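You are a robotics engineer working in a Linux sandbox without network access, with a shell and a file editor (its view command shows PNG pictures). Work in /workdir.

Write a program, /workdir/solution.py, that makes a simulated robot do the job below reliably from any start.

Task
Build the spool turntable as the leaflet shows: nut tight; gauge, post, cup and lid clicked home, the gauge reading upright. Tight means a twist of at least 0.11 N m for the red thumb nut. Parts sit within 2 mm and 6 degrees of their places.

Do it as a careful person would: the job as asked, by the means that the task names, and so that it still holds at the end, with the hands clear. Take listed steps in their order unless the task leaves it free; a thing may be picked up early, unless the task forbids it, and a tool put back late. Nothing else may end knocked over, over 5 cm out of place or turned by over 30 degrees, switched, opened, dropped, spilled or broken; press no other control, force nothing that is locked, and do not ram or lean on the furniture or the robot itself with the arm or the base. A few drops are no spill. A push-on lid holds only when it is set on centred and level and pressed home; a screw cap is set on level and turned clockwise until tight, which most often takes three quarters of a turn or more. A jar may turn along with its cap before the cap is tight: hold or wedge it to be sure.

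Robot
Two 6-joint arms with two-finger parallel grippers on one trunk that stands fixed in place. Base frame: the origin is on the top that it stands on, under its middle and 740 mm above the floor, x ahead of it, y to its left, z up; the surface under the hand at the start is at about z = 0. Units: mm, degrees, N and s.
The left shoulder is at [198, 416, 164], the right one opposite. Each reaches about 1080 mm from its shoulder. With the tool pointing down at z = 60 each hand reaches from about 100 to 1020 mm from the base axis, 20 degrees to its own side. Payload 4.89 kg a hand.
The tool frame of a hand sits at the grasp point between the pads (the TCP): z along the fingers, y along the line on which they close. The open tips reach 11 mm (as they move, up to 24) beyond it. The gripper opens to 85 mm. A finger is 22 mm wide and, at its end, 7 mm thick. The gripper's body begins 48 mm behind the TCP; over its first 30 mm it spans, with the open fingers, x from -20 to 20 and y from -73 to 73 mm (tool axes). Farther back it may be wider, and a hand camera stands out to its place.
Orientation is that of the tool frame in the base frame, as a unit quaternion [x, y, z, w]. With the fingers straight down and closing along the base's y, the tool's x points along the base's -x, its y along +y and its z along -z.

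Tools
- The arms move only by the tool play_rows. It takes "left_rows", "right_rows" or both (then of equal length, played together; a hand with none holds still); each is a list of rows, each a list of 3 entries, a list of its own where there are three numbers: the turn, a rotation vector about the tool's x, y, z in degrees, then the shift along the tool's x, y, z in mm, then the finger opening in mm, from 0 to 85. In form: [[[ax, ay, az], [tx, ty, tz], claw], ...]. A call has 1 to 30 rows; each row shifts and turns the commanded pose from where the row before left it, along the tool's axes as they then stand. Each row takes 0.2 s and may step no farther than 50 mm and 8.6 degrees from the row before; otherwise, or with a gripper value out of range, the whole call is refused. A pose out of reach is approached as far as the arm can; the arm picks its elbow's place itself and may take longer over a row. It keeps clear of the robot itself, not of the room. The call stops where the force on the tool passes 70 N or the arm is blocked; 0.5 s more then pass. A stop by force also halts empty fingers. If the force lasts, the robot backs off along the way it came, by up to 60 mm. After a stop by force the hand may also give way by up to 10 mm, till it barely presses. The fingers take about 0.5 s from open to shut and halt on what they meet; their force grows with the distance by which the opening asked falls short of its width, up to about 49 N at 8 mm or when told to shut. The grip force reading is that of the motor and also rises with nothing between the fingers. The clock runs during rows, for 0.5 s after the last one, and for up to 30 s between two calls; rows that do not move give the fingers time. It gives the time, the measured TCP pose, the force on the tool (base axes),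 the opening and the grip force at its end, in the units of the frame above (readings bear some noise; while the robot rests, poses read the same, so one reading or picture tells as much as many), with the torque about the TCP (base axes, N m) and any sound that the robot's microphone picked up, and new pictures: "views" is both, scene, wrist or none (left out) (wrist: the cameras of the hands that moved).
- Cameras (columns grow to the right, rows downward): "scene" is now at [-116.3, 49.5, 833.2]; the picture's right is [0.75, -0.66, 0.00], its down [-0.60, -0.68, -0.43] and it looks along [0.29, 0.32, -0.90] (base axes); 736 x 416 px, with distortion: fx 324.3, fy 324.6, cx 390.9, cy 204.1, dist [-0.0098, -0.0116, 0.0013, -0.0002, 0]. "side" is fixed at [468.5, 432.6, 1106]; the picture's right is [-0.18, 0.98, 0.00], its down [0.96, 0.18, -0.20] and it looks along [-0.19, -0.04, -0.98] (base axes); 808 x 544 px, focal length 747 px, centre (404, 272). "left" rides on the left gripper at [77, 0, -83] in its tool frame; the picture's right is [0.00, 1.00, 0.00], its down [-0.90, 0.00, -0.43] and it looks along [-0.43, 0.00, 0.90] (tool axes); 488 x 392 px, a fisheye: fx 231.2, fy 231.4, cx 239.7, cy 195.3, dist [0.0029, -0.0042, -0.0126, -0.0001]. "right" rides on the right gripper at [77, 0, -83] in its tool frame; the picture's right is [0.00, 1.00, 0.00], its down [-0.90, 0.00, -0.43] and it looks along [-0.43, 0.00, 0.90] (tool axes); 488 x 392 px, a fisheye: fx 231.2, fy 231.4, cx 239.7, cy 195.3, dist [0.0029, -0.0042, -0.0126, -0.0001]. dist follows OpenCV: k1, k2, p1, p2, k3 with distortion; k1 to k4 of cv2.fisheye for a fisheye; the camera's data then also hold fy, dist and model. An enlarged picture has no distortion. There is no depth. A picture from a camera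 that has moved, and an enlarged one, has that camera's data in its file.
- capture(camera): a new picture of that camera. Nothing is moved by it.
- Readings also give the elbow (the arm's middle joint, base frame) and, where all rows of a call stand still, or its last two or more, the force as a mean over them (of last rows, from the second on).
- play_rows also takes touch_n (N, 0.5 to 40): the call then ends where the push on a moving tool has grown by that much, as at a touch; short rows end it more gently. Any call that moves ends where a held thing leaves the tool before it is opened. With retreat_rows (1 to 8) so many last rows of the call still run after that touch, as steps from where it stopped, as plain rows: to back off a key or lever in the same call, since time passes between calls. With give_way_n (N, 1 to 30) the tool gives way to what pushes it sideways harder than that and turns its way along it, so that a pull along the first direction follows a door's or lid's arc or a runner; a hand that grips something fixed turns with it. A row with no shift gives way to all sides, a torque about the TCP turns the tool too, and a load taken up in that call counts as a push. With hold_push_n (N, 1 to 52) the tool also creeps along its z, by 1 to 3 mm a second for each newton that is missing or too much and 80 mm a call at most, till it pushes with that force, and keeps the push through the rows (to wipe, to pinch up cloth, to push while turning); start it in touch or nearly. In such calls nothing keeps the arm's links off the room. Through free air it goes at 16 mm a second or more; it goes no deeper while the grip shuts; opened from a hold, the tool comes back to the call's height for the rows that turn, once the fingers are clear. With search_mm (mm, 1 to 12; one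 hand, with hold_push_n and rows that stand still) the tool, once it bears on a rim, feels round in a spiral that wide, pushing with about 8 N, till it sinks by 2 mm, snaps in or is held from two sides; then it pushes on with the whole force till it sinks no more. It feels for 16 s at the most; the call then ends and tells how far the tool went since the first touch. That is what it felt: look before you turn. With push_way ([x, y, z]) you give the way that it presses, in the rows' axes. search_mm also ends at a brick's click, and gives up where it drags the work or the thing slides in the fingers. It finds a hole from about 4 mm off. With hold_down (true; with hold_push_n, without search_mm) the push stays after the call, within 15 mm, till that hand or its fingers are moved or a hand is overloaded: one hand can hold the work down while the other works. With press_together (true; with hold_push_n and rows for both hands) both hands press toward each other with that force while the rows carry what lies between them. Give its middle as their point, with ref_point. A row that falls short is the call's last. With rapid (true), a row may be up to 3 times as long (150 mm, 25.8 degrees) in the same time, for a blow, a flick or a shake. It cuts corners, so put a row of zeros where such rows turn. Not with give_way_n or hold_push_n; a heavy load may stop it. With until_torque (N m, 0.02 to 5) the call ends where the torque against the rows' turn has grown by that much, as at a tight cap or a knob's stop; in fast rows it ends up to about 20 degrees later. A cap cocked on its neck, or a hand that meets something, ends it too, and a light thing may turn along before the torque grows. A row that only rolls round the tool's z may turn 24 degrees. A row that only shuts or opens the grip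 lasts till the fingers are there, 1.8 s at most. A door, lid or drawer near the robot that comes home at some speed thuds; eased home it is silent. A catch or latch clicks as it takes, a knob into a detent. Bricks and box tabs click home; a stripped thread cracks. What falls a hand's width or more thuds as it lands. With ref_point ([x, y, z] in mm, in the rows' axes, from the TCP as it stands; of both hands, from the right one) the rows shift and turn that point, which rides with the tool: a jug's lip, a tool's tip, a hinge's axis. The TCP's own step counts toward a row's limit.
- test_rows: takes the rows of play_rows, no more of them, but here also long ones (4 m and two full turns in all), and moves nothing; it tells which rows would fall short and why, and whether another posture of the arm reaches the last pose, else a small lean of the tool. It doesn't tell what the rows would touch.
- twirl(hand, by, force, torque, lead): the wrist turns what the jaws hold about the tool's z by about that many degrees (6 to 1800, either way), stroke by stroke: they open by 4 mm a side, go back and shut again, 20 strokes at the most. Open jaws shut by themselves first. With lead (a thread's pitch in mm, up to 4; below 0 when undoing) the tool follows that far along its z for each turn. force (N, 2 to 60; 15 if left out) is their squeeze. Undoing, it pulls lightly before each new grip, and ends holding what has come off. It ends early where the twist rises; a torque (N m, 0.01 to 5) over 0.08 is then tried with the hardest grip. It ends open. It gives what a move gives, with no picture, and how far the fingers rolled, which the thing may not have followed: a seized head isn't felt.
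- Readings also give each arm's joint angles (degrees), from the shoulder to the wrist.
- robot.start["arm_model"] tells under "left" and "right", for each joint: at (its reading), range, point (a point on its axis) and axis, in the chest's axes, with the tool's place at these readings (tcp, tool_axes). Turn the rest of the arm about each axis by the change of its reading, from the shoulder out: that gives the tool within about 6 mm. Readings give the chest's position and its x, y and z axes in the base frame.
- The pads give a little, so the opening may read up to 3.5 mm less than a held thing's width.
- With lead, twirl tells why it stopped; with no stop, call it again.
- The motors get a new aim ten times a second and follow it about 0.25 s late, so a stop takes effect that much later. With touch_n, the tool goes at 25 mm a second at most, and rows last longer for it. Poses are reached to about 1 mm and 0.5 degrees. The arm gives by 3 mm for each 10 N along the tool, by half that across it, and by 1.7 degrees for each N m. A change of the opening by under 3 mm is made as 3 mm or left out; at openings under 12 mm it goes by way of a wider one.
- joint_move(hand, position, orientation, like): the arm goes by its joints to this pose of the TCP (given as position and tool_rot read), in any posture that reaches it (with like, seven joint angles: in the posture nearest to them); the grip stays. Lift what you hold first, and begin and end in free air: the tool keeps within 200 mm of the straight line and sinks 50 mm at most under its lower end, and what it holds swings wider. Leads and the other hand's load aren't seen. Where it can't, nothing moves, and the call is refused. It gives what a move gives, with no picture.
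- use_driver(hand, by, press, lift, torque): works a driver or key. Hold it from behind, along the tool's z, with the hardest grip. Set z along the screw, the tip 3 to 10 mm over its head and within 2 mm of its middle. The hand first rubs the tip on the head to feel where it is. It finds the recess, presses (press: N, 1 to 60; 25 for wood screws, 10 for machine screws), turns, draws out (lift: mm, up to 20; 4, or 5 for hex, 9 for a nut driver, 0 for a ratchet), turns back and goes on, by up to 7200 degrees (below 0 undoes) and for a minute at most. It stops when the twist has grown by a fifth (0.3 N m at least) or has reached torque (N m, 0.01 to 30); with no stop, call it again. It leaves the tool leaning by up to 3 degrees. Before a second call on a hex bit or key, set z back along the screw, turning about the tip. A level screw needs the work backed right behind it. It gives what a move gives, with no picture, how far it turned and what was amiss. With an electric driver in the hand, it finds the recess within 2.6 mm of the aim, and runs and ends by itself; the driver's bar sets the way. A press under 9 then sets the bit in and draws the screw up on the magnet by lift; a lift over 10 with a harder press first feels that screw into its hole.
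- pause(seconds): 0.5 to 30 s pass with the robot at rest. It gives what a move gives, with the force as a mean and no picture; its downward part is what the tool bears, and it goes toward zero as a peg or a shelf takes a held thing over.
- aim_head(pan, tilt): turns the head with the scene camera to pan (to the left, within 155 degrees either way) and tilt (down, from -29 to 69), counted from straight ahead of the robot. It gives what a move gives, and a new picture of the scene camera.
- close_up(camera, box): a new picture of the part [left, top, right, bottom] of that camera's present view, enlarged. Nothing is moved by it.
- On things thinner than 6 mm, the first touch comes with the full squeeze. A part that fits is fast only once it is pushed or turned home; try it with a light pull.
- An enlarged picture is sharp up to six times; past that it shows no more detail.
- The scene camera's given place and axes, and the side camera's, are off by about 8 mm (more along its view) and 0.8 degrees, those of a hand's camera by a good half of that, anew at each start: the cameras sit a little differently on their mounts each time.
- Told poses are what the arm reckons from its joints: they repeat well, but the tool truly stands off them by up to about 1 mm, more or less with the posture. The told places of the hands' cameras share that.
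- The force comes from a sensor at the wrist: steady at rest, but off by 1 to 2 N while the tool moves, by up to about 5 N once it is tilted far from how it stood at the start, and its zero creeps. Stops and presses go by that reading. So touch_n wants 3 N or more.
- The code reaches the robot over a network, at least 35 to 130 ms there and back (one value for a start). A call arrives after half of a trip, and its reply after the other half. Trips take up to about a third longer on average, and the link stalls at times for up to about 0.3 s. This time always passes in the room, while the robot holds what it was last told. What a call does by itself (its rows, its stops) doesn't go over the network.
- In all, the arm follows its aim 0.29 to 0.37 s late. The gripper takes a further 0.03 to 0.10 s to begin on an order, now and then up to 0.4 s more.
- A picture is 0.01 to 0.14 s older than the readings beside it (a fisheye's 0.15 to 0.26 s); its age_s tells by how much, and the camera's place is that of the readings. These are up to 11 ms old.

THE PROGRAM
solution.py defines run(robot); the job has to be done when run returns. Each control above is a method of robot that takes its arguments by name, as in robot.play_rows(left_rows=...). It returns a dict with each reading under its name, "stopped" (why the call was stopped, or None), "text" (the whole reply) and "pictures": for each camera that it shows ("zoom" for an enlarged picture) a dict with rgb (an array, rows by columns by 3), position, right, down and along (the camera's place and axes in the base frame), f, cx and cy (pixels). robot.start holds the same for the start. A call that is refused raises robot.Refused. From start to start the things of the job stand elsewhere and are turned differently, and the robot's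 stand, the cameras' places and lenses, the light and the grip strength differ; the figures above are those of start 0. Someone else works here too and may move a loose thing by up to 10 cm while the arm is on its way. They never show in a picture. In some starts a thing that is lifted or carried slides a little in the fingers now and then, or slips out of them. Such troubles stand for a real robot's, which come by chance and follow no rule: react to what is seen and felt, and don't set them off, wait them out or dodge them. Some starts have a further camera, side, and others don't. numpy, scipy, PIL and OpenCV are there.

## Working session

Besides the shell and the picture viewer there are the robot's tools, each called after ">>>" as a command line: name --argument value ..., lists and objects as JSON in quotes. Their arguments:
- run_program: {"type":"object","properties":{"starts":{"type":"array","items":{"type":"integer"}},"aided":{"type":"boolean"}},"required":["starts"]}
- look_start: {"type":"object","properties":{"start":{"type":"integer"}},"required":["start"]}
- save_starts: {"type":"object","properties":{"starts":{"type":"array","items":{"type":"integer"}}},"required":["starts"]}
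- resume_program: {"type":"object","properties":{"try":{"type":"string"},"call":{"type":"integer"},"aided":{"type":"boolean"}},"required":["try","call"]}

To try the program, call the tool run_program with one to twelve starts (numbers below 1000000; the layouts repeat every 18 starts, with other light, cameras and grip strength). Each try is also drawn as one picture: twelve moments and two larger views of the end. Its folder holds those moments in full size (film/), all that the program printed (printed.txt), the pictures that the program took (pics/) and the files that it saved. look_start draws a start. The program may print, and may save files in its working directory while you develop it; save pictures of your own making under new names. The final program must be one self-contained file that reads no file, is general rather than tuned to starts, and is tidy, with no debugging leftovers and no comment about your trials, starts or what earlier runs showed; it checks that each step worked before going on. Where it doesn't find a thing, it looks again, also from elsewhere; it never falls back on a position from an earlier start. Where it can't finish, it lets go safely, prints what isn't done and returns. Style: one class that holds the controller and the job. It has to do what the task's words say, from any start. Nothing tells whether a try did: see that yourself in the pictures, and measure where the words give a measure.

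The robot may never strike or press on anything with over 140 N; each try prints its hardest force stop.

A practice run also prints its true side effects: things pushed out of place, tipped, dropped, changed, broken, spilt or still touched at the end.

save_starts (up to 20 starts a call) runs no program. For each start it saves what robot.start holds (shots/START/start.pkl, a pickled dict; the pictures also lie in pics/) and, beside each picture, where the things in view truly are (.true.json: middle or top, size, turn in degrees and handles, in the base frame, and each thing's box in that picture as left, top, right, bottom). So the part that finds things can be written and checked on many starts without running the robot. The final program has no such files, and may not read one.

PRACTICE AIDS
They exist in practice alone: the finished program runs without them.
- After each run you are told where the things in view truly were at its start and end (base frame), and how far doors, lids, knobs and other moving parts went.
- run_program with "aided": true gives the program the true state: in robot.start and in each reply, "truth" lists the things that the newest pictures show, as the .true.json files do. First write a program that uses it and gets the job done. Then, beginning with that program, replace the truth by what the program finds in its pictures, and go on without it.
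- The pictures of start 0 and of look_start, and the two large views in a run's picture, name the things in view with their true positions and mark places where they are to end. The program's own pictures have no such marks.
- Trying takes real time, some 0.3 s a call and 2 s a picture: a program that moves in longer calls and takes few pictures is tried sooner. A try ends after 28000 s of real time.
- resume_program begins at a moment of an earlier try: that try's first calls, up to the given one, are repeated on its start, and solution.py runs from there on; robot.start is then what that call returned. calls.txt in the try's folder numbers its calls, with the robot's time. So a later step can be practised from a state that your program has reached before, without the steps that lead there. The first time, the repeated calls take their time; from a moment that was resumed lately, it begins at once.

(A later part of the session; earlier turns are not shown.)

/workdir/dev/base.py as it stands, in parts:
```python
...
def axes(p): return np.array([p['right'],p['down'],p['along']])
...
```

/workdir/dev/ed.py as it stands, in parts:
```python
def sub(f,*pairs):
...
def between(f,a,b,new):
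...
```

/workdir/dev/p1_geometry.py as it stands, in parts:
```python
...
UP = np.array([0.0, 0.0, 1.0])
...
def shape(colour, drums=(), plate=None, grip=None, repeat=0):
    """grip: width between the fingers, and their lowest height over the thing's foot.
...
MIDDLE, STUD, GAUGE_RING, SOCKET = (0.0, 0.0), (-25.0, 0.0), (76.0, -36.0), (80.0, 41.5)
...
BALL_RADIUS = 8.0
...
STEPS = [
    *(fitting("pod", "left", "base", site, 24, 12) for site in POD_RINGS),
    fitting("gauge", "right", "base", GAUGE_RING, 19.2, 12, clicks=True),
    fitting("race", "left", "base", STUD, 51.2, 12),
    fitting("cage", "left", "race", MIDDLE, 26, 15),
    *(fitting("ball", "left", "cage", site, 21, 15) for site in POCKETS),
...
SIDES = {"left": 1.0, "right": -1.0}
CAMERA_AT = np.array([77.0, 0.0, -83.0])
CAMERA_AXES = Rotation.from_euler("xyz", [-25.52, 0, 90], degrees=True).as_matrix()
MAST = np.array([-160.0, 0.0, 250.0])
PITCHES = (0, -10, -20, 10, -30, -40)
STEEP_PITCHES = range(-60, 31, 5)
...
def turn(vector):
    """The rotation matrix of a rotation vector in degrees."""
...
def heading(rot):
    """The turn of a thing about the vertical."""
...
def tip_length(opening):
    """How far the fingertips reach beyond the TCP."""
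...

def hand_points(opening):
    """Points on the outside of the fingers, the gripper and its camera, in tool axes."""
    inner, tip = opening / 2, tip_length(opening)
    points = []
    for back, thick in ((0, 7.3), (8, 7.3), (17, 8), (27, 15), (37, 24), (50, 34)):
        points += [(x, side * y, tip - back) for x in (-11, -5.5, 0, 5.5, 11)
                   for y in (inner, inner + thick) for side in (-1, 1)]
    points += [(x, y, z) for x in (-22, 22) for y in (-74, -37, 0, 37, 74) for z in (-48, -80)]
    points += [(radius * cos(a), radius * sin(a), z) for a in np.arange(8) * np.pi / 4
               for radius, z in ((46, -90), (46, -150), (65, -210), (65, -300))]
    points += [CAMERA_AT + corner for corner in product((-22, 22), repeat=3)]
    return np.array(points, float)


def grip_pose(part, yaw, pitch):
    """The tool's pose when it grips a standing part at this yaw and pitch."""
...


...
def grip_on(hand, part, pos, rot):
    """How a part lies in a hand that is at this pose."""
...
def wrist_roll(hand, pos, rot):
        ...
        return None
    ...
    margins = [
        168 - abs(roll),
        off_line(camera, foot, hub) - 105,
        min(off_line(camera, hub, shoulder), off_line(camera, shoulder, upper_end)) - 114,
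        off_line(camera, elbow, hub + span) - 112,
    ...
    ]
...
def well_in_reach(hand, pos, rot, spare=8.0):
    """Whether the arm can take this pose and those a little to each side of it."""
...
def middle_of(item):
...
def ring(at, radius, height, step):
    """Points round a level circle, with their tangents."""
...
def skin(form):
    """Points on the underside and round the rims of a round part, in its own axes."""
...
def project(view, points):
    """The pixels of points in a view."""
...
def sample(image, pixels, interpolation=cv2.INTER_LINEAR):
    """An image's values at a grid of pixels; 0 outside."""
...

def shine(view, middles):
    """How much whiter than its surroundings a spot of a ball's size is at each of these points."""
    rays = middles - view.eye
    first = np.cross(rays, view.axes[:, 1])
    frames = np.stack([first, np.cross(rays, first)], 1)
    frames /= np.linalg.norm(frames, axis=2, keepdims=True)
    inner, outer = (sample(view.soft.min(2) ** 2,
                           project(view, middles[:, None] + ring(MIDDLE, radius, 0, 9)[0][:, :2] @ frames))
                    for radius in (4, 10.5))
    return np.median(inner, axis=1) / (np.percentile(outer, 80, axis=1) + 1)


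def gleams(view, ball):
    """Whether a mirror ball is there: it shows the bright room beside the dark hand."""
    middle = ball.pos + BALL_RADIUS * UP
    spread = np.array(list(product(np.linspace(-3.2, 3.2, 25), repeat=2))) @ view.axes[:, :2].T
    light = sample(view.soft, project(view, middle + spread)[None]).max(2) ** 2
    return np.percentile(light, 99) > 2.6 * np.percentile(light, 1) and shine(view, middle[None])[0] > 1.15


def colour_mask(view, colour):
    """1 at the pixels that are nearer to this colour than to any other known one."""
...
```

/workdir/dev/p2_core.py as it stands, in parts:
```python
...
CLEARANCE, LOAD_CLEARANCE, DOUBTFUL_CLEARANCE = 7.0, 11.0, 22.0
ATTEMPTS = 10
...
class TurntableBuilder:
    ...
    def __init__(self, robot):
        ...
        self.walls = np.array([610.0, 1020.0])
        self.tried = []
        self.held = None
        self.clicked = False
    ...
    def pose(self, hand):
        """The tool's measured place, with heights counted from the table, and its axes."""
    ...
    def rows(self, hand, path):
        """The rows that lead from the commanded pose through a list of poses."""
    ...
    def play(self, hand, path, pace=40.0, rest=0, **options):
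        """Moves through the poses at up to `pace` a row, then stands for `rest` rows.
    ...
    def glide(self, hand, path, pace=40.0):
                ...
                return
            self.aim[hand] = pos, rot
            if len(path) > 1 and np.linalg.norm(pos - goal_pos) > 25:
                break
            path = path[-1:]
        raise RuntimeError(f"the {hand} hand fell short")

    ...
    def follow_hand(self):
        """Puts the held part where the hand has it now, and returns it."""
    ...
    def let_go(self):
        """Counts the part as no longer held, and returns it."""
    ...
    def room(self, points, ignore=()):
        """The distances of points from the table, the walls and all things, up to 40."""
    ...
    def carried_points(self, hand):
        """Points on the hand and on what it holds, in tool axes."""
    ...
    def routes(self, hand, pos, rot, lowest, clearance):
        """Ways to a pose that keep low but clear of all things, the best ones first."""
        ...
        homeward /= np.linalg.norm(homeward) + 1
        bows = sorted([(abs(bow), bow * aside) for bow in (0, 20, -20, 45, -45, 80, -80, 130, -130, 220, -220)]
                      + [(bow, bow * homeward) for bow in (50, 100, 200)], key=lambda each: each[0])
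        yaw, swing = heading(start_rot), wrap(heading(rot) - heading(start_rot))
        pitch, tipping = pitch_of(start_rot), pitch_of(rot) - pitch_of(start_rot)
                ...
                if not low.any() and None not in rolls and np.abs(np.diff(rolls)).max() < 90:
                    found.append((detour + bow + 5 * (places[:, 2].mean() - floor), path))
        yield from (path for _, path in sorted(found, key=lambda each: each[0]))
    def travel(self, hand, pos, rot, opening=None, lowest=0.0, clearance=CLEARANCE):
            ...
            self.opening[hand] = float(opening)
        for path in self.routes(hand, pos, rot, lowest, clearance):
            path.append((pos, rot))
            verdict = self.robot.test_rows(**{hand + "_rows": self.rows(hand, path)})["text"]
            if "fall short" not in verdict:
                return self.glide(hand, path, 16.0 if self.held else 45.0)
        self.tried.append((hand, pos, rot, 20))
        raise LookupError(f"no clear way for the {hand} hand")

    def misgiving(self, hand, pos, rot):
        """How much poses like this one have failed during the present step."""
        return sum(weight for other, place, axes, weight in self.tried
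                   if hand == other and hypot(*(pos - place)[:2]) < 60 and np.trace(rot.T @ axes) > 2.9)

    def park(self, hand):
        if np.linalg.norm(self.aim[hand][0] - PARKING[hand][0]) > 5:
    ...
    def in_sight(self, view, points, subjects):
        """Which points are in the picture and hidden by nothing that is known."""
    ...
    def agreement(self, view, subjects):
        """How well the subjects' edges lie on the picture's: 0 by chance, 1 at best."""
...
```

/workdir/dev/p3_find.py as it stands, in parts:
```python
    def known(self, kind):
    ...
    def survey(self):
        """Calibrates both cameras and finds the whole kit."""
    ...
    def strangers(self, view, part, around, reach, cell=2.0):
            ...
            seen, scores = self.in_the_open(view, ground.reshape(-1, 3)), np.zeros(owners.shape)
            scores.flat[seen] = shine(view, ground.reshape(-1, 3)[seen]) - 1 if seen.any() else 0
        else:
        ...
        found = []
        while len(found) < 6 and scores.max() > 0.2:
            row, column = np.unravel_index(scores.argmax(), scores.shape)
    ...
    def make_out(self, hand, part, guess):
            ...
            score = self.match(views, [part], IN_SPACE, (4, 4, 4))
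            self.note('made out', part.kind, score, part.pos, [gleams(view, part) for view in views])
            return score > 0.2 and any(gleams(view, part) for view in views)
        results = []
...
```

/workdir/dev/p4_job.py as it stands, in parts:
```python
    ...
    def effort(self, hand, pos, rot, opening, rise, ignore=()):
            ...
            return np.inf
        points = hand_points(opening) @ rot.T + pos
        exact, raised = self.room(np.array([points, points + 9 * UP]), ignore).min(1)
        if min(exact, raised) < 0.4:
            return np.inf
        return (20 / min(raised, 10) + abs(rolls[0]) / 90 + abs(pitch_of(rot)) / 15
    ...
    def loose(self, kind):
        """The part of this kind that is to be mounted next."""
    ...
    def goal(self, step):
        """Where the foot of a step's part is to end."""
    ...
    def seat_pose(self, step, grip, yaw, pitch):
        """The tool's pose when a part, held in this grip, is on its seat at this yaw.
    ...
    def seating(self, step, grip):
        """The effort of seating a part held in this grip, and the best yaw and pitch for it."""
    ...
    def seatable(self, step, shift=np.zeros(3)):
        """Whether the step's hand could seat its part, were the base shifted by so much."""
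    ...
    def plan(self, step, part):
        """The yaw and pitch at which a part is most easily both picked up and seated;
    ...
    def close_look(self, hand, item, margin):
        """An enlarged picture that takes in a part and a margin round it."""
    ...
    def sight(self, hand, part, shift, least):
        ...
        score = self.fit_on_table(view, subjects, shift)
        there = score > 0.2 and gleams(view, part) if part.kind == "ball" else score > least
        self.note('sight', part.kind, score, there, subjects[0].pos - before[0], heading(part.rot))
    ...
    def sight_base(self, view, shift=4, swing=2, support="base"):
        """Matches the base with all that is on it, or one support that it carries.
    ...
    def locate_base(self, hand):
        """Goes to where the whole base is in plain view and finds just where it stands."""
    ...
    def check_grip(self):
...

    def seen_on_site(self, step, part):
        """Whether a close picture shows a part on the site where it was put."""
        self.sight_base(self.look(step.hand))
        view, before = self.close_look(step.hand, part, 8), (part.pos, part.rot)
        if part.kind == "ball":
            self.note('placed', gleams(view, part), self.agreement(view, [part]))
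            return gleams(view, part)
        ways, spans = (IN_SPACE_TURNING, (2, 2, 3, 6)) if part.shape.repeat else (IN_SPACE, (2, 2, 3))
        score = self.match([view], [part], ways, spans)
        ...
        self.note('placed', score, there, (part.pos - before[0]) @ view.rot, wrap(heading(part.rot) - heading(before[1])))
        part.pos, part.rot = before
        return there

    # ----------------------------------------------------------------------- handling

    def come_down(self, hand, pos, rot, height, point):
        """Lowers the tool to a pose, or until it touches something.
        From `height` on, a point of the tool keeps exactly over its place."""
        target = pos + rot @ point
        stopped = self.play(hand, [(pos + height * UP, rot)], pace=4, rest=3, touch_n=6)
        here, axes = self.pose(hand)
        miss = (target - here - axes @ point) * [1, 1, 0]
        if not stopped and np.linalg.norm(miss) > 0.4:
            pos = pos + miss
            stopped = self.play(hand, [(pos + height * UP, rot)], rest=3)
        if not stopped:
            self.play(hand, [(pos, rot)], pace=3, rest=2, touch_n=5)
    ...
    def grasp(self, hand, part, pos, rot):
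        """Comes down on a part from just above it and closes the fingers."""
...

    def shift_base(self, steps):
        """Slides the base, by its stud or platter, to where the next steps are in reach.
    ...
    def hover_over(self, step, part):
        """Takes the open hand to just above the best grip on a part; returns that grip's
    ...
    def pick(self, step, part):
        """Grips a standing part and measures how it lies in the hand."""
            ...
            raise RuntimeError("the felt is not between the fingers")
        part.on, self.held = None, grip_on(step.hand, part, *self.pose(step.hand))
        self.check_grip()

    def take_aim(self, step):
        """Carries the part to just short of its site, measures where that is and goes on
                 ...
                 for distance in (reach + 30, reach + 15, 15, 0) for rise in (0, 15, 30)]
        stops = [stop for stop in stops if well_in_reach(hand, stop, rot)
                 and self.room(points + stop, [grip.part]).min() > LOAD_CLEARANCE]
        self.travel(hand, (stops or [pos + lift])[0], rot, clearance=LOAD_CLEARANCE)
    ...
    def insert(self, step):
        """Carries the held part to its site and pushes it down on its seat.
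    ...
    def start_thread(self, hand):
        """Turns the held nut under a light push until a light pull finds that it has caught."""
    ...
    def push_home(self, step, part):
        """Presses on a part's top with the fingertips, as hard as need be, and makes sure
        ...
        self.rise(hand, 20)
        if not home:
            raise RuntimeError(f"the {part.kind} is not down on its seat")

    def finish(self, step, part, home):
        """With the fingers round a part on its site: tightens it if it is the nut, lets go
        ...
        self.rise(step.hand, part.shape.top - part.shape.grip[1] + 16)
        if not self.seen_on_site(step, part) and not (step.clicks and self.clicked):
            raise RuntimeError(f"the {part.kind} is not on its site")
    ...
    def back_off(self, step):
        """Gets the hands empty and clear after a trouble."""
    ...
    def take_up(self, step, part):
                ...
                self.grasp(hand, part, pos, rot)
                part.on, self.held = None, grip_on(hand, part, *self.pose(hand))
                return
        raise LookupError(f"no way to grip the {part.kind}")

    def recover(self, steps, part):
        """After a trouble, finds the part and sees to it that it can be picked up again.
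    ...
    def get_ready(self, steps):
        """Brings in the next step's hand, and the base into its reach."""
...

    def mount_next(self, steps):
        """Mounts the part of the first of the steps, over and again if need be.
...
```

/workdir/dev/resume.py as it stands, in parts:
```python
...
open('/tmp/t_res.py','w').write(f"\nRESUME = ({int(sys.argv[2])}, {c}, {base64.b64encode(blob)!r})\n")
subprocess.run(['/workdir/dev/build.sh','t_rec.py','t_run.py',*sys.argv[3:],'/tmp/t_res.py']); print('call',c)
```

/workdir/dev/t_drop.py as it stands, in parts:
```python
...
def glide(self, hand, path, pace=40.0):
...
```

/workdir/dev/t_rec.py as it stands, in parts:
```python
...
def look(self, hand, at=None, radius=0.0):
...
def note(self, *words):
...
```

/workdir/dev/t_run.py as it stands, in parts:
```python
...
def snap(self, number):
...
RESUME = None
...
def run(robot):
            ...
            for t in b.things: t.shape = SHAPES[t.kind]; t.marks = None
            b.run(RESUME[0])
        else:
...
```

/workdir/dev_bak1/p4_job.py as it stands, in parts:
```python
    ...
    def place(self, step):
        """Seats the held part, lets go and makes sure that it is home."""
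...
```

```bash
cd /workdir/dev; python3 - <<'E'
from ed import *
between('p1_geometry.py','def shine(view, middles):','def colour_mask', '''def shine(view, middles):
    """How much a ball at each of these middles would outshine both its surroundings and
    its own darkest spot: a mirror ball shows the bright room beside the dark hand."""
    rays = middles - view.eye
    first = np.cross(rays, view.axes[:, 1])
    frames = np.stack([first, np.cross(rays, first)], 1)
    frames /= np.linalg.norm(frames, axis=2, keepdims=True)
    step = 1.0 if view.dist is None else 2.0
    disc = np.vstack([ring(MIDDLE, radius, 0, step)[0] for radius in np.arange(4, 0, -step)])
    inner, outer = (sample(view.soft.min(2) ** 2, project(view, middles[:, None] + points[:, :2] @ frames))
                    for points in (disc, ring(MIDDLE, 10.5, 0, 4)[0]))
    dark, bright = np.percentile(inner, (3, 98), axis=1)
    return bright / (np.maximum(dark, np.percentile(outer, 80, axis=1)) + 1)


def gleams(views, ball):
    """Whether enlarged pictures show a ball at its place."""
    return np.mean([shine(view, ball.pos[None] + BALL_RADIUS * UP) for view in views]) > 1.85 + 0.1 * len(views)


''')
between('p1_geometry.py','def hand_points(opening):','def grip_pose', '''def hand_points(opening):
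    """Points on the outside of the fingers, the gripper and its camera, in tool axes."""
    inner, tip = opening / 2, tip_length(opening)
    points = []
    for back, thick in ((0, 7.3), (8, 7.3), (17, 8), (27, 15), (37, 24), (50, 34)):
        points += [(x, side * y, tip - back) for x in (-11, -5.5, 0, 5.5, 11)
                   for y in (inner, inner + thick) for side in (-1, 1)]
    points += [(x, side * (inner + y), tip - back) for x in (-18, 18) for side in (-1, 1)
               for back, y in ((48, 6), (48, 18), (60, 0), (60, 14), (60, 28))]
    return np.vstack([points, HAND_BODY])


''')
sub('p1_geometry.py',
('MAST = np.array([-160.0, 0.0, 250.0])\n','''HAND_BODY = np.array(
    [(x, y, z) for x, z in ((0, -48), *product((-21, 21), (-48, -64, -80))) for y in range(-74, 75, 16)]
    + [(radius * cos(a), radius * sin(a), z) for a in np.arange(14) * np.pi / 7
       for radius, z in ((46, -92), (46, -112), (46, -150), (65, -210), (65, -300))]
    + [CAMERA_AT + corner for corner in product((-22, -7, 7, 22), (-22, -7, 7, 22), (-22, 22))])
MAST = np.array([-160.0, 0.0, 250.0])
'''),
('''        168 - abs(roll),
''','''        168 - abs(roll),
        hub[2] + span[2] - 135,
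'''))
sub('p2_core.py',
('''            self.aim[hand] = pos, rot
            if len(path) > 1 and np.linalg.norm(pos - goal_pos) > 25:
                break
''','''            self.aim[hand] = pos, rot
            if (np.linalg.norm(self.state[hand + "_ft_force"]) > 10
                    or len(path) > 1 and np.linalg.norm(pos - goal_pos) > 25):
                break
'''),
('''        for path in self.routes(hand, pos, rot, lowest, clearance):
            path.append((pos, rot))
            verdict = self.robot.test_rows(**{hand + "_rows": self.rows(hand, path)})["text"]
            if "fall short" not in verdict:
                return self.glide(hand, path, 16.0 if self.held else 45.0)
        self.tried.append((hand, pos, rot, 20))
        raise''','''        self.tried.append((hand, pos, rot, 20))
        for path in islice(self.routes(hand, pos, rot, lowest, clearance), 12):
            path.append((pos, rot))
            verdict = self.robot.test_rows(**{hand + "_rows": self.rows(hand, path)})["text"]
            if "fall short" not in verdict:
                self.glide(hand, path, 16.0 if self.held else 45.0)
                self.tried.pop()
                return
        raise'''),
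('''        bows = sorted([(abs(bow), bow * aside) for bow in (0, 20, -20, 45, -45, 80, -80, 130, -130, 220, -220)]
                      + [(bow, bow * homeward) for bow in (50, 100, 200)], key=lambda each: each[0])
''','''        bows = sorted([(bow, side * bow * aside) for bow in (15, 30, 50, 80, 130, 220) for side in (1, -1)]
                      + [(bow, bow * homeward) for bow in (0, 50, 100, 200)], key=lambda each: each[0])
'''),
('''found.append((detour + bow + 5 * (places[:, 2].mean() - floor), path))''','''found.append((detour + bow + (12 if self.held else 5) * (places[:, 2].mean() - floor), path))'''),
('''        self.tried = []
        self.held''','''        self.steps = [Record(**vars(step), part=None) for step in STEPS]
        self.tried = []
        self.held'''))
sub('p3_find.py',
("shine(view, ground.reshape(-1, 3)[seen]) - 1 if","shine(view, ground.reshape(-1, 3)[seen]) - 1.15 if"),
("while len(found) < 6 and","while len(found) < 10 and"),
("[gleams(view, part) for view in views])\n            return score > 0.2 and any(gleams(view, part) for view in views)","[shine(view, part.pos[None] + 8 * UP) for view in views])\n            return score > 0.2 and gleams(views, part)"))
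sub('p4_job.py',
('''        points = hand_points(opening) @ rot.T + pos
        exact, raised = self.room(np.array([points, points + 9 * UP]), ignore).min(1)
''','''        points = hand_points(opening)
        rooms = self.room(points @ rot.T + [[pos], [pos + 9 * UP]], ignore)
        exact, raised = (rooms - CLEARANCE * (points[:, 2] < -32)).min(1)
'''),
("score > 0.2 and gleams(view, part) if","score > 0.2 and gleams([view], part) if"),
('''    def seen_on_site(self, step, part):
        """Whether a close picture shows a part on the site where it was put."""
        self.sight_base(self.look(step.hand))
        view, before = self.close_look(step.hand, part, 8), (part.pos, part.rot)
        if part.kind == "ball":
            self.note('placed', gleams(view, part), self.agreement(view, [part]))
            return gleams(view, part)
''','''    def seen_on_site(self, hand, step, part):
        """Whether a close picture shows a part on the site where it was put."""
        view, before = self.close_look(hand, part, 8), (part.pos, part.rot)
        if part.kind == "ball":
            self.note('placed', gleams([view], part), self.agreement(view, [part]), shine(view, part.pos[None] + 8 * UP))
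            return gleams([view], part)
'''),
('''        part.pos, part.rot = before
        return there

''','''        part.pos, part.rot = before
        return there

    def inspect(self, hand):
        """Looks whether the parts that merely rest in their sites are still there, as far as
        they are uncovered. The step of one that is not counts as undone again."""
        self.locate_base(hand)
        view = self.look(hand)
        for step in self.steps:
            part = step.part
            if part and part.kind in ("pod", "ball", "felt"):
                rim = ring(part.pos, part.shape.reach, part.pos[2] + part.shape.top, 8)[0]
                if self.in_sight(view, rim, [part]).all() and not self.seen_on_site(hand, step, part):
                    part.on = step.part = None

'''),
('''    def shift_base(self, steps):''','''    def draw_out(self):
        """Moves the held part a little to the side if anything overhangs it."""
        hand, part = self.held.hand, self.follow_hand()
        pos, rot = self.aim[hand]
        fingers = hand_points(self.state[hand + "_width"]) @ rot.T + pos + 2 * UP
        points = skin(part.shape) @ part.rot.T + part.pos
        sweep = points[points[:, 2] > middle_of(part)[2]] + np.arange(2, 40, 4)[:, None, None] * UP
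        shifts = [np.array([x, y, 0.0]) for x, y in product((0, -7, 7), repeat=2)]
        shift = max((each for each in shifts if not each.any() or self.room(fingers + each, [part]).min() > 0),
                    key=lambda each: min(2, self.room(sweep + each, [part]).min()))
        if shift.any():
            self.note('draw out', shift)
            self.play(hand, [(pos + shift + UP, rot)], pace=2, rest=2, touch_n=6)

    def shift_base(self, steps):'''),
('''*self.pose(step.hand))
        self.check_grip()
''','''*self.pose(step.hand))
        self.check_grip()
        self.draw_out()
'''),
('''*self.pose(hand))
                return
        raise LookupError(f"no way to grip''','''*self.pose(hand))
                return self.draw_out()
        raise LookupError(f"no way to grip'''),
('''        stops = [stop for stop in stops if well_in_reach(hand, stop, rot)
''','''        stops = [stop for stop in stops if step.kind != "ball" and well_in_reach(hand, stop, rot)
'''),
('''        if not self.seen_on_site(step, part) and not''','''        self.sight_base(self.look(step.hand))
        if not self.seen_on_site(step.hand, step, part) and not'''),
('''        if not home:
            self.push_home(step, part)
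''','''        if not home:
            self.push_home(step, part)
        step.part = part
'''))
between('p4_job.py','    def mount_next(self, steps):',None,'''    def undone(self):
        return [step for step in self.steps if not step.part]

    def mount_next(self):
        """Mounts the part of the first undone step, over and again if need be. A dropped pod
        or ball may land in the site of a later step, or knock an earlier part out of its own."""
        steps = self.undone()
        step, part = steps[0], self.loose(steps[0].kind)
        self.clicked, self.tried = False, []
        for attempt in range(ATTEMPTS):
            try:
                site = self.recover(steps, part) if attempt else None
                if site and (site.kind == "ball" or site.clicks and self.clicked):
                    part.pos, part.on, site.part = self.goal(site), self.known("base"), part
                    return
                if site:
                    self.grasp(site.hand, part, *grip_pose(part, *self.hover_over(site, part)))
                    if site.kind == "nut" and part.pos[2] > site.seat - 1.5:
                        self.start_thread(site.hand)
                    return self.finish(site, part, False)
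                if attempt:
                    self.inspect(step.hand)
                    if len(self.undone()) > len(steps):
                        return
                self.get_ready(steps)
                self.pick(step, part)
                home = self.insert(step)
                return self.finish(step, self.let_go(), home)
            except self.troubles as trouble:
                self.note('TROUBLE', trouble)
                if attempt == ATTEMPTS - 1:
                    raise

    def run(self, first=None):
        try:
            if first is None:
                self.survey()
            for _ in range(len(STEPS) + ATTEMPTS):
                self.snap(next(k for k, step in enumerate(self.steps) if not step.part))
                self.mount_next()
                if not self.undone():
                    self.inspect(STEPS[-1].hand)
                if not self.undone():
                    break
        except self.troubles as trouble:
            self.note('GAVE UP', trouble)
            print(f"Stopped, as {trouble}.")
            with suppress(*self.troubles):
                self.back_off((self.undone() or self.steps)[0])
        if self.undone():
            print("Not mounted: " + ", ".join(step.kind for step in self.undone()))
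        for hand in SIDES:
            with suppress(*self.troubles):
                self.park(hand)
''')
sub('t_run.py',('''            b.run(RESUME[0])''','''            if 'steps' not in vars(b):
                b.steps = [Record(**vars(s), part=None) for s in STEPS]
                for s in b.steps[:RESUME[0]]: s.part = min((t for t in b.things if t.kind == s.kind and t.on is b.known('base')), key=lambda t: np.linalg.norm(t.pos - b.goal(s)))
            b.run(RESUME[0])'''))
E
./build.sh t_rec.py t_run.py t_drop.py; cat > rt_t.py <<'E'
from off import *
# heights of the held part's foot along planned carries, and plan feasibility
for run in sys.argv[1].split(','):
  out=[]
  t0=time.time()
  for n in eval(sys.argv[2]):
    try: b=snap(run,n)
    except KeyError: continue
    step=STEPS[n]; part=b.loose(step.kind); f=b.plan(step,part)
    if f is None: out.append(f'{n}:NOPLAN'+('' if b.seatable(step) else '(shift)')); continue
    pos,rot=grip_pose(part,*f); b.aim[step.hand]=(pos,rot); b.state=dict(b.state); b.state[step.hand+'_width']=part.shape.grip[0]
    b.held=grip=grip_on(step.hand,part,pos,rot); part.on=None
    e,facing=b.seating(step,grip); p,r=b.seat_pose(step,grip,*facing); lift=(step.hover-step.seat)*UP; reach=part.shape.reach
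    points=b.carried_points(step.hand)@r.T
    stops=[p+lift+turn([0,0,heading(r)])@(d,0,rise) for d in (reach+30,reach+15,15,0) for rise in (0,15,30)]
    stops=[s for s in stops if step.kind!='ball' and well_in_reach(step.hand,s,r) and b.room(points+s,[part]).min()>LOAD_CLEARANCE]
    path=next(b.routes(step.hand,(stops or [p+lift])[0],r,0,LOAD_CLEARANCE),None)
    if path is None: out.append(f'{n}:NOROUTE'); continue
    z=np.array([(q+a@grip.pos)[2] for q,a in path]); out.append(f'{n}:{z.mean():.0f}/{z.max():.0f}')
  print(run,' '.join(out),round(time.time()-t0))
E
python3 rt_t.py 034_start120,034_start122,034_start125,034_start110,035_start3,035_start4 "range(18)"
```

```text
034_start120 0:22/33 1:19/33 2:22/44 3:37/72 4:43/72 5:23/37 6:20/37 7:25/37 8:24/38 9:29/53 10:33/58 11:46/72 12:32/72 13:19/44 14:36/72 15:32/84 16:32/96 17:30/80 74
034_start122 0:16/33 1:14/33 2:24/44 3:41/72 4:37/72 5:23/38 6:20/37 7:24/37 8:26/41 9:31/54 10:35/72 11:44/72 12:25/72 13:22/39 14:27/68 15:29/80 16:33/96 17:32/100 69
034_start125 0:16/33 1:18/33 2:27/44 3:41/72 4:32/72 5:21/37 6:19/37 7:25/37 8:24/37 9:28/53 10:19/37 11:32/72 12:22/72 13:20/39 14:19/68 15:19/80 16:21/90 17:25/72 54
034_start110 0:16/33 1:19/33 2:20/43 3:41/72 4:37/72 5:23/38 6:24/37 7:24/37 8:24/38 9:30/53 10:34/62 11:48/87 12:22/72 13:22/44 14:29/72 15:28/84 16:31/96 17:34/92 78
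035_start3 0:15/33 1:24/33 2:23/43 3:39/72 4:31/72 5:21/37 6:21/37 7:22/45 8:23/37 9:27/57 10:32/65 11:39/72 12:28/72 13:16/39 14:17/68 15:17/80 16:20/90 17:33/72 50
035_start4 0:16/33 1:18/33 2:27/44 3:35/72 4:33/72 5:24/38 6:19/37 7:25/45 8:25/38 9:27/49 10:33/62 11:48/72 12:28/72 13:19/44 14:27/68 15:22/80 16:29/96 17:30/100 64
```

```bash
cd /workdir/dev; ls; wc -l p1_geometry.py p2_core.py p3_find.py p4_job.py t_*.py; cat build.sh; cat t_drop.py; cat t_run.py; cat t_rec.py
```

```text
balls.py
base.py
build.sh
cal.py
dims.py
ed.py
g.py
geo.py
gl_t.py
gl_t2.py
h.py
lay.py
lf.py
lf2.py
lg.py
meas.py
mont.py
mv.py
off.py
p1_geometry.py
p2_core.py
p3_find.py
p4_job.py
pl.py
resume.py
rt_t.py
shine_t.py
sol.py
str_t.py
sv.py
t_cal.py
t_drop.py
t_nut.py
t_rec.py
t_run.py
t_spool.py
t_survey.py
tr.py
vw.py
   650 p1_geometry.py
   322 p2_core.py
   326 p3_find.py
   604 p4_job.py
    32 t_cal.py
    32 t_drop.py
    28 t_nut.py
    48 t_rec.py
    36 t_run.py
    20 t_spool.py
    12 t_survey.py
  2110 total
#!/bin/bash
# usage: build.sh [tail files]
cd /workdir/dev; cat p[0-9]_*.py > /workdir/dev/sol.py; cat sol.py "$@" > /workdir/solution.py; python3 -m py_compile /workdir/solution.py

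import random
DROPS = None
CHANCE = 0.5
SEED = 0
_glide = TurntableBuilder.glide
def glide(self, hand, path, pace=40.0):
    global DROPS
    if DROPS is None:
        rng = random.Random(int(self.robot.start['pictures']['left']['rgb'].sum()) + SEED)
        DROPS = {n: rng.uniform(0.15, 1.0) for n in range(18) if rng.random() < CHANCE * (0.6 if 5 <= n <= 10 else 1)}
    if self.held and pace == 16 and self.number in DROPS:
        share = DROPS.pop(self.number)
        poses, steps = [self.aim[hand]] + list(path), []
        for (pos, rot), (next_pos, next_rot) in zip(poses, poses[1:]):
            spin = turn_between(rot, next_rot)
            count = int(max(np.linalg.norm(next_pos - pos) / pace, np.linalg.norm(spin) / 8)) + 1
            steps += [(pos + (next_pos - pos) * k / count, rot @ turn(spin * k / count)) for k in range(1, count + 1)]
        k = int(share * (len(steps) - 1)); steps = (steps + [steps[-1]] * 3)[:k + 3]
        if len(steps) > 30:
            self.play(hand, steps[:-30], pace=50); k -= len(steps) - 30; steps = steps[-30:]
        rows = self.rows(hand, steps)
        for row in rows[k:]: row[2] = float(min(85, self.state[hand + '_width'] + 8))
        self.call('play_rows', **{hand + '_rows': rows}); self.aim[hand] = steps[-1]; self.opening[hand] = rows[-1][2]
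        TROUBLES_IN.append(self.number)
        raise RuntimeError(f"the {self.let_go().kind} slipped INJECTED {share:.2f}")
    return _glide(self, hand, path, pace)
TurntableBuilder.glide = glide
TROUBLES_IN = []
_dump = dump
def dump():
    print('dropped at steps', TROUBLES_IN); _dump()

SNAPS = {}
def snap(self, number):
    d = {k: v for k, v in vars(self).items() if k not in ('robot', 'state', 'troubles')}
    d['lens'] = {h: {k: (v if k != 'rgb' else np.zeros(v.shape[:2] + (0,))) for k, v in l.items()} for h, l in self.lens.items()}
    for t in self.things: t.shape = None
    SNAPS[number] = (COUNT[0], pickle.dumps(d))
    for t in self.things: t.shape = SHAPES[t.kind]
    self.note('STEP', number, STEPS[number].kind if number < len(STEPS) else '')
    if number >= STOP: raise SystemExit
    self.number = number; self.began = self.state['time_s']
TurntableBuilder.snap = snap
RESUME = None
STOP = 99
def run(robot):
    try:
        if RESUME:
            import base64
            b = TurntableBuilder.__new__(TurntableBuilder)
            vars(b).update(pickle.loads(base64.b64decode(RESUME[2]))); b.robot, b.state = Spy(robot), robot.start
            b.troubles = (RuntimeError, LookupError, robot.Refused)
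            COUNT[0] = RESUME[1]; b.__dict__.setdefault("walls", np.array([610., 1020.])); b.clicked = False; b.tried = []
            for t in b.things: t.shape = SHAPES[t.kind]; t.marks = None
            if 'steps' not in vars(b):
                b.steps = [Record(**vars(s), part=None) for s in STEPS]
                for s in b.steps[:RESUME[0]]: s.part = min((t for t in b.things if t.kind == s.kind and t.on is b.known('base')), key=lambda t: np.linalg.norm(t.pos - b.goal(s)))
            b.run(RESUME[0])
        else:
            b = TurntableBuilder(robot)
            b.run()
    except SystemExit: pass
    except Exception as e:
        import traceback; LOG.append(traceback.format_exc()); print('FAILED', repr(e)[:200])
    finally:
        print('troubles:', TROUBLES, 'cpu', round(time.process_time()))
        dump(); pickle.dump(SNAPS, open('snaps.pkl', 'wb'))


import pickle, copy, time
np.set_printoptions(precision=2, suppress=True, linewidth=200)
VIEWS = []
_look = TurntableBuilder.look
def look(self, hand, at=None, radius=0.0):
    v = _look(self, hand, at, radius)
    VIEWS.append(dict(hand=hand, pos=v.pos.copy(), rot=v.rot, opening=v.opening, focal=v.focal, dist=v.dist, centre=v.centre,
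                      png=cv2.imencode('.png', v.rgb)[1], mount=self.mount[hand].copy(), table=self.table[hand], at=None if at is None else np.array(at), tag=getattr(self, 'tag', ''), t=self.state['time_s'],
                      things=[(t.kind, t.pos.copy(), t.rot.copy(), t.on.kind if t.on else None, bool(self.held and self.held.part is t)) for t in self.things]))
    return v
TurntableBuilder.look = look
def dump():
    pickle.dump(VIEWS, open('views.pkl', 'wb'))
    open('log.txt', 'w').write('\n'.join(LOG))
LOG = []
COUNT = [0]
class Spy:
    def __init__(self, robot): self.r = robot; self.start = robot.start; self.Refused = robot.Refused
    def __getattr__(self, name):
        def f(**k):
            COUNT[0] += 1
            r = getattr(self.r, name)(**k)
            h = 'left' if 'left_rows' in k or k.get('hand') == 'left' or k.get('camera') == 'left' else 'right'
            o = {a: (b if not a.endswith('rows') else f'{len(b)} rows, claw {b[-1][2]:.1f}') for a, b in k.items()}
            if name == 'test_rows': LOG.append(f"#{COUNT[0]} test {o} {r['text'][:200]}")
            elif h + '_position' in r and name not in ('capture', 'close_up'):
                LOG.append(f"#{COUNT[0]} {r['time_s']} {name} {o} -> {r[h + '_position']} F{r[h + '_ft_force']} T{r[h + '_wrist_torque']} w{r[h + '_width']} g{r[h + '_gripper_force']} q{r[h + '_joint angles']} stop={r['stopped']} "
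                           + ' | '.join(l for l in r['text'].split('\n') if not l.startswith(('left_', 'right_', 'time_s', 'chest', 'head pan')))[:600]
                           + (' TRUTH ' + ' '.join(f"{t['name']}{t['centre']}y{t['yaw']}t{t['tilt']}" for t in r['truth']) if r.get('truth') else ''))
            else: LOG.append(f"#{COUNT[0]} {name}")
            return r
        return f
_init = TurntableBuilder.__init__
TurntableBuilder.__init__ = lambda self, robot: _init(self, Spy(robot))
def note(self, *words):
    text = ' '.join([f"#{COUNT[0]} {self.state['time_s']:.0f}s"] + [str(np.round(w, 2) if isinstance(w, (float, np.ndarray)) else w) for w in words])
    LOG.append('   NOTE ' + text)
    if words[0] in ('TROUBLE', 'GAVE UP'):
        import traceback, sys
        tb = traceback.extract_tb(sys.exc_info()[2])
        LOG.append('   NOTE     at ' + ' > '.join(f'{f.name}:{f.lineno}' for f in tb) + ' ' + type(words[1]).__name__)
        if 'INJECTED' not in str(words[1]): TROUBLES.append(f"{self.state['time_s']:.0f}s {str(words[1])[:70]}")
        if len(TROUBLES) > 14: raise SystemError('too many troubles')
    if self.state['time_s'] - getattr(self, 'began', 1e9) > 1300: self.began = 1e9; raise SystemError('step too long')
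TROUBLES = []
TurntableBuilder.note = note
```

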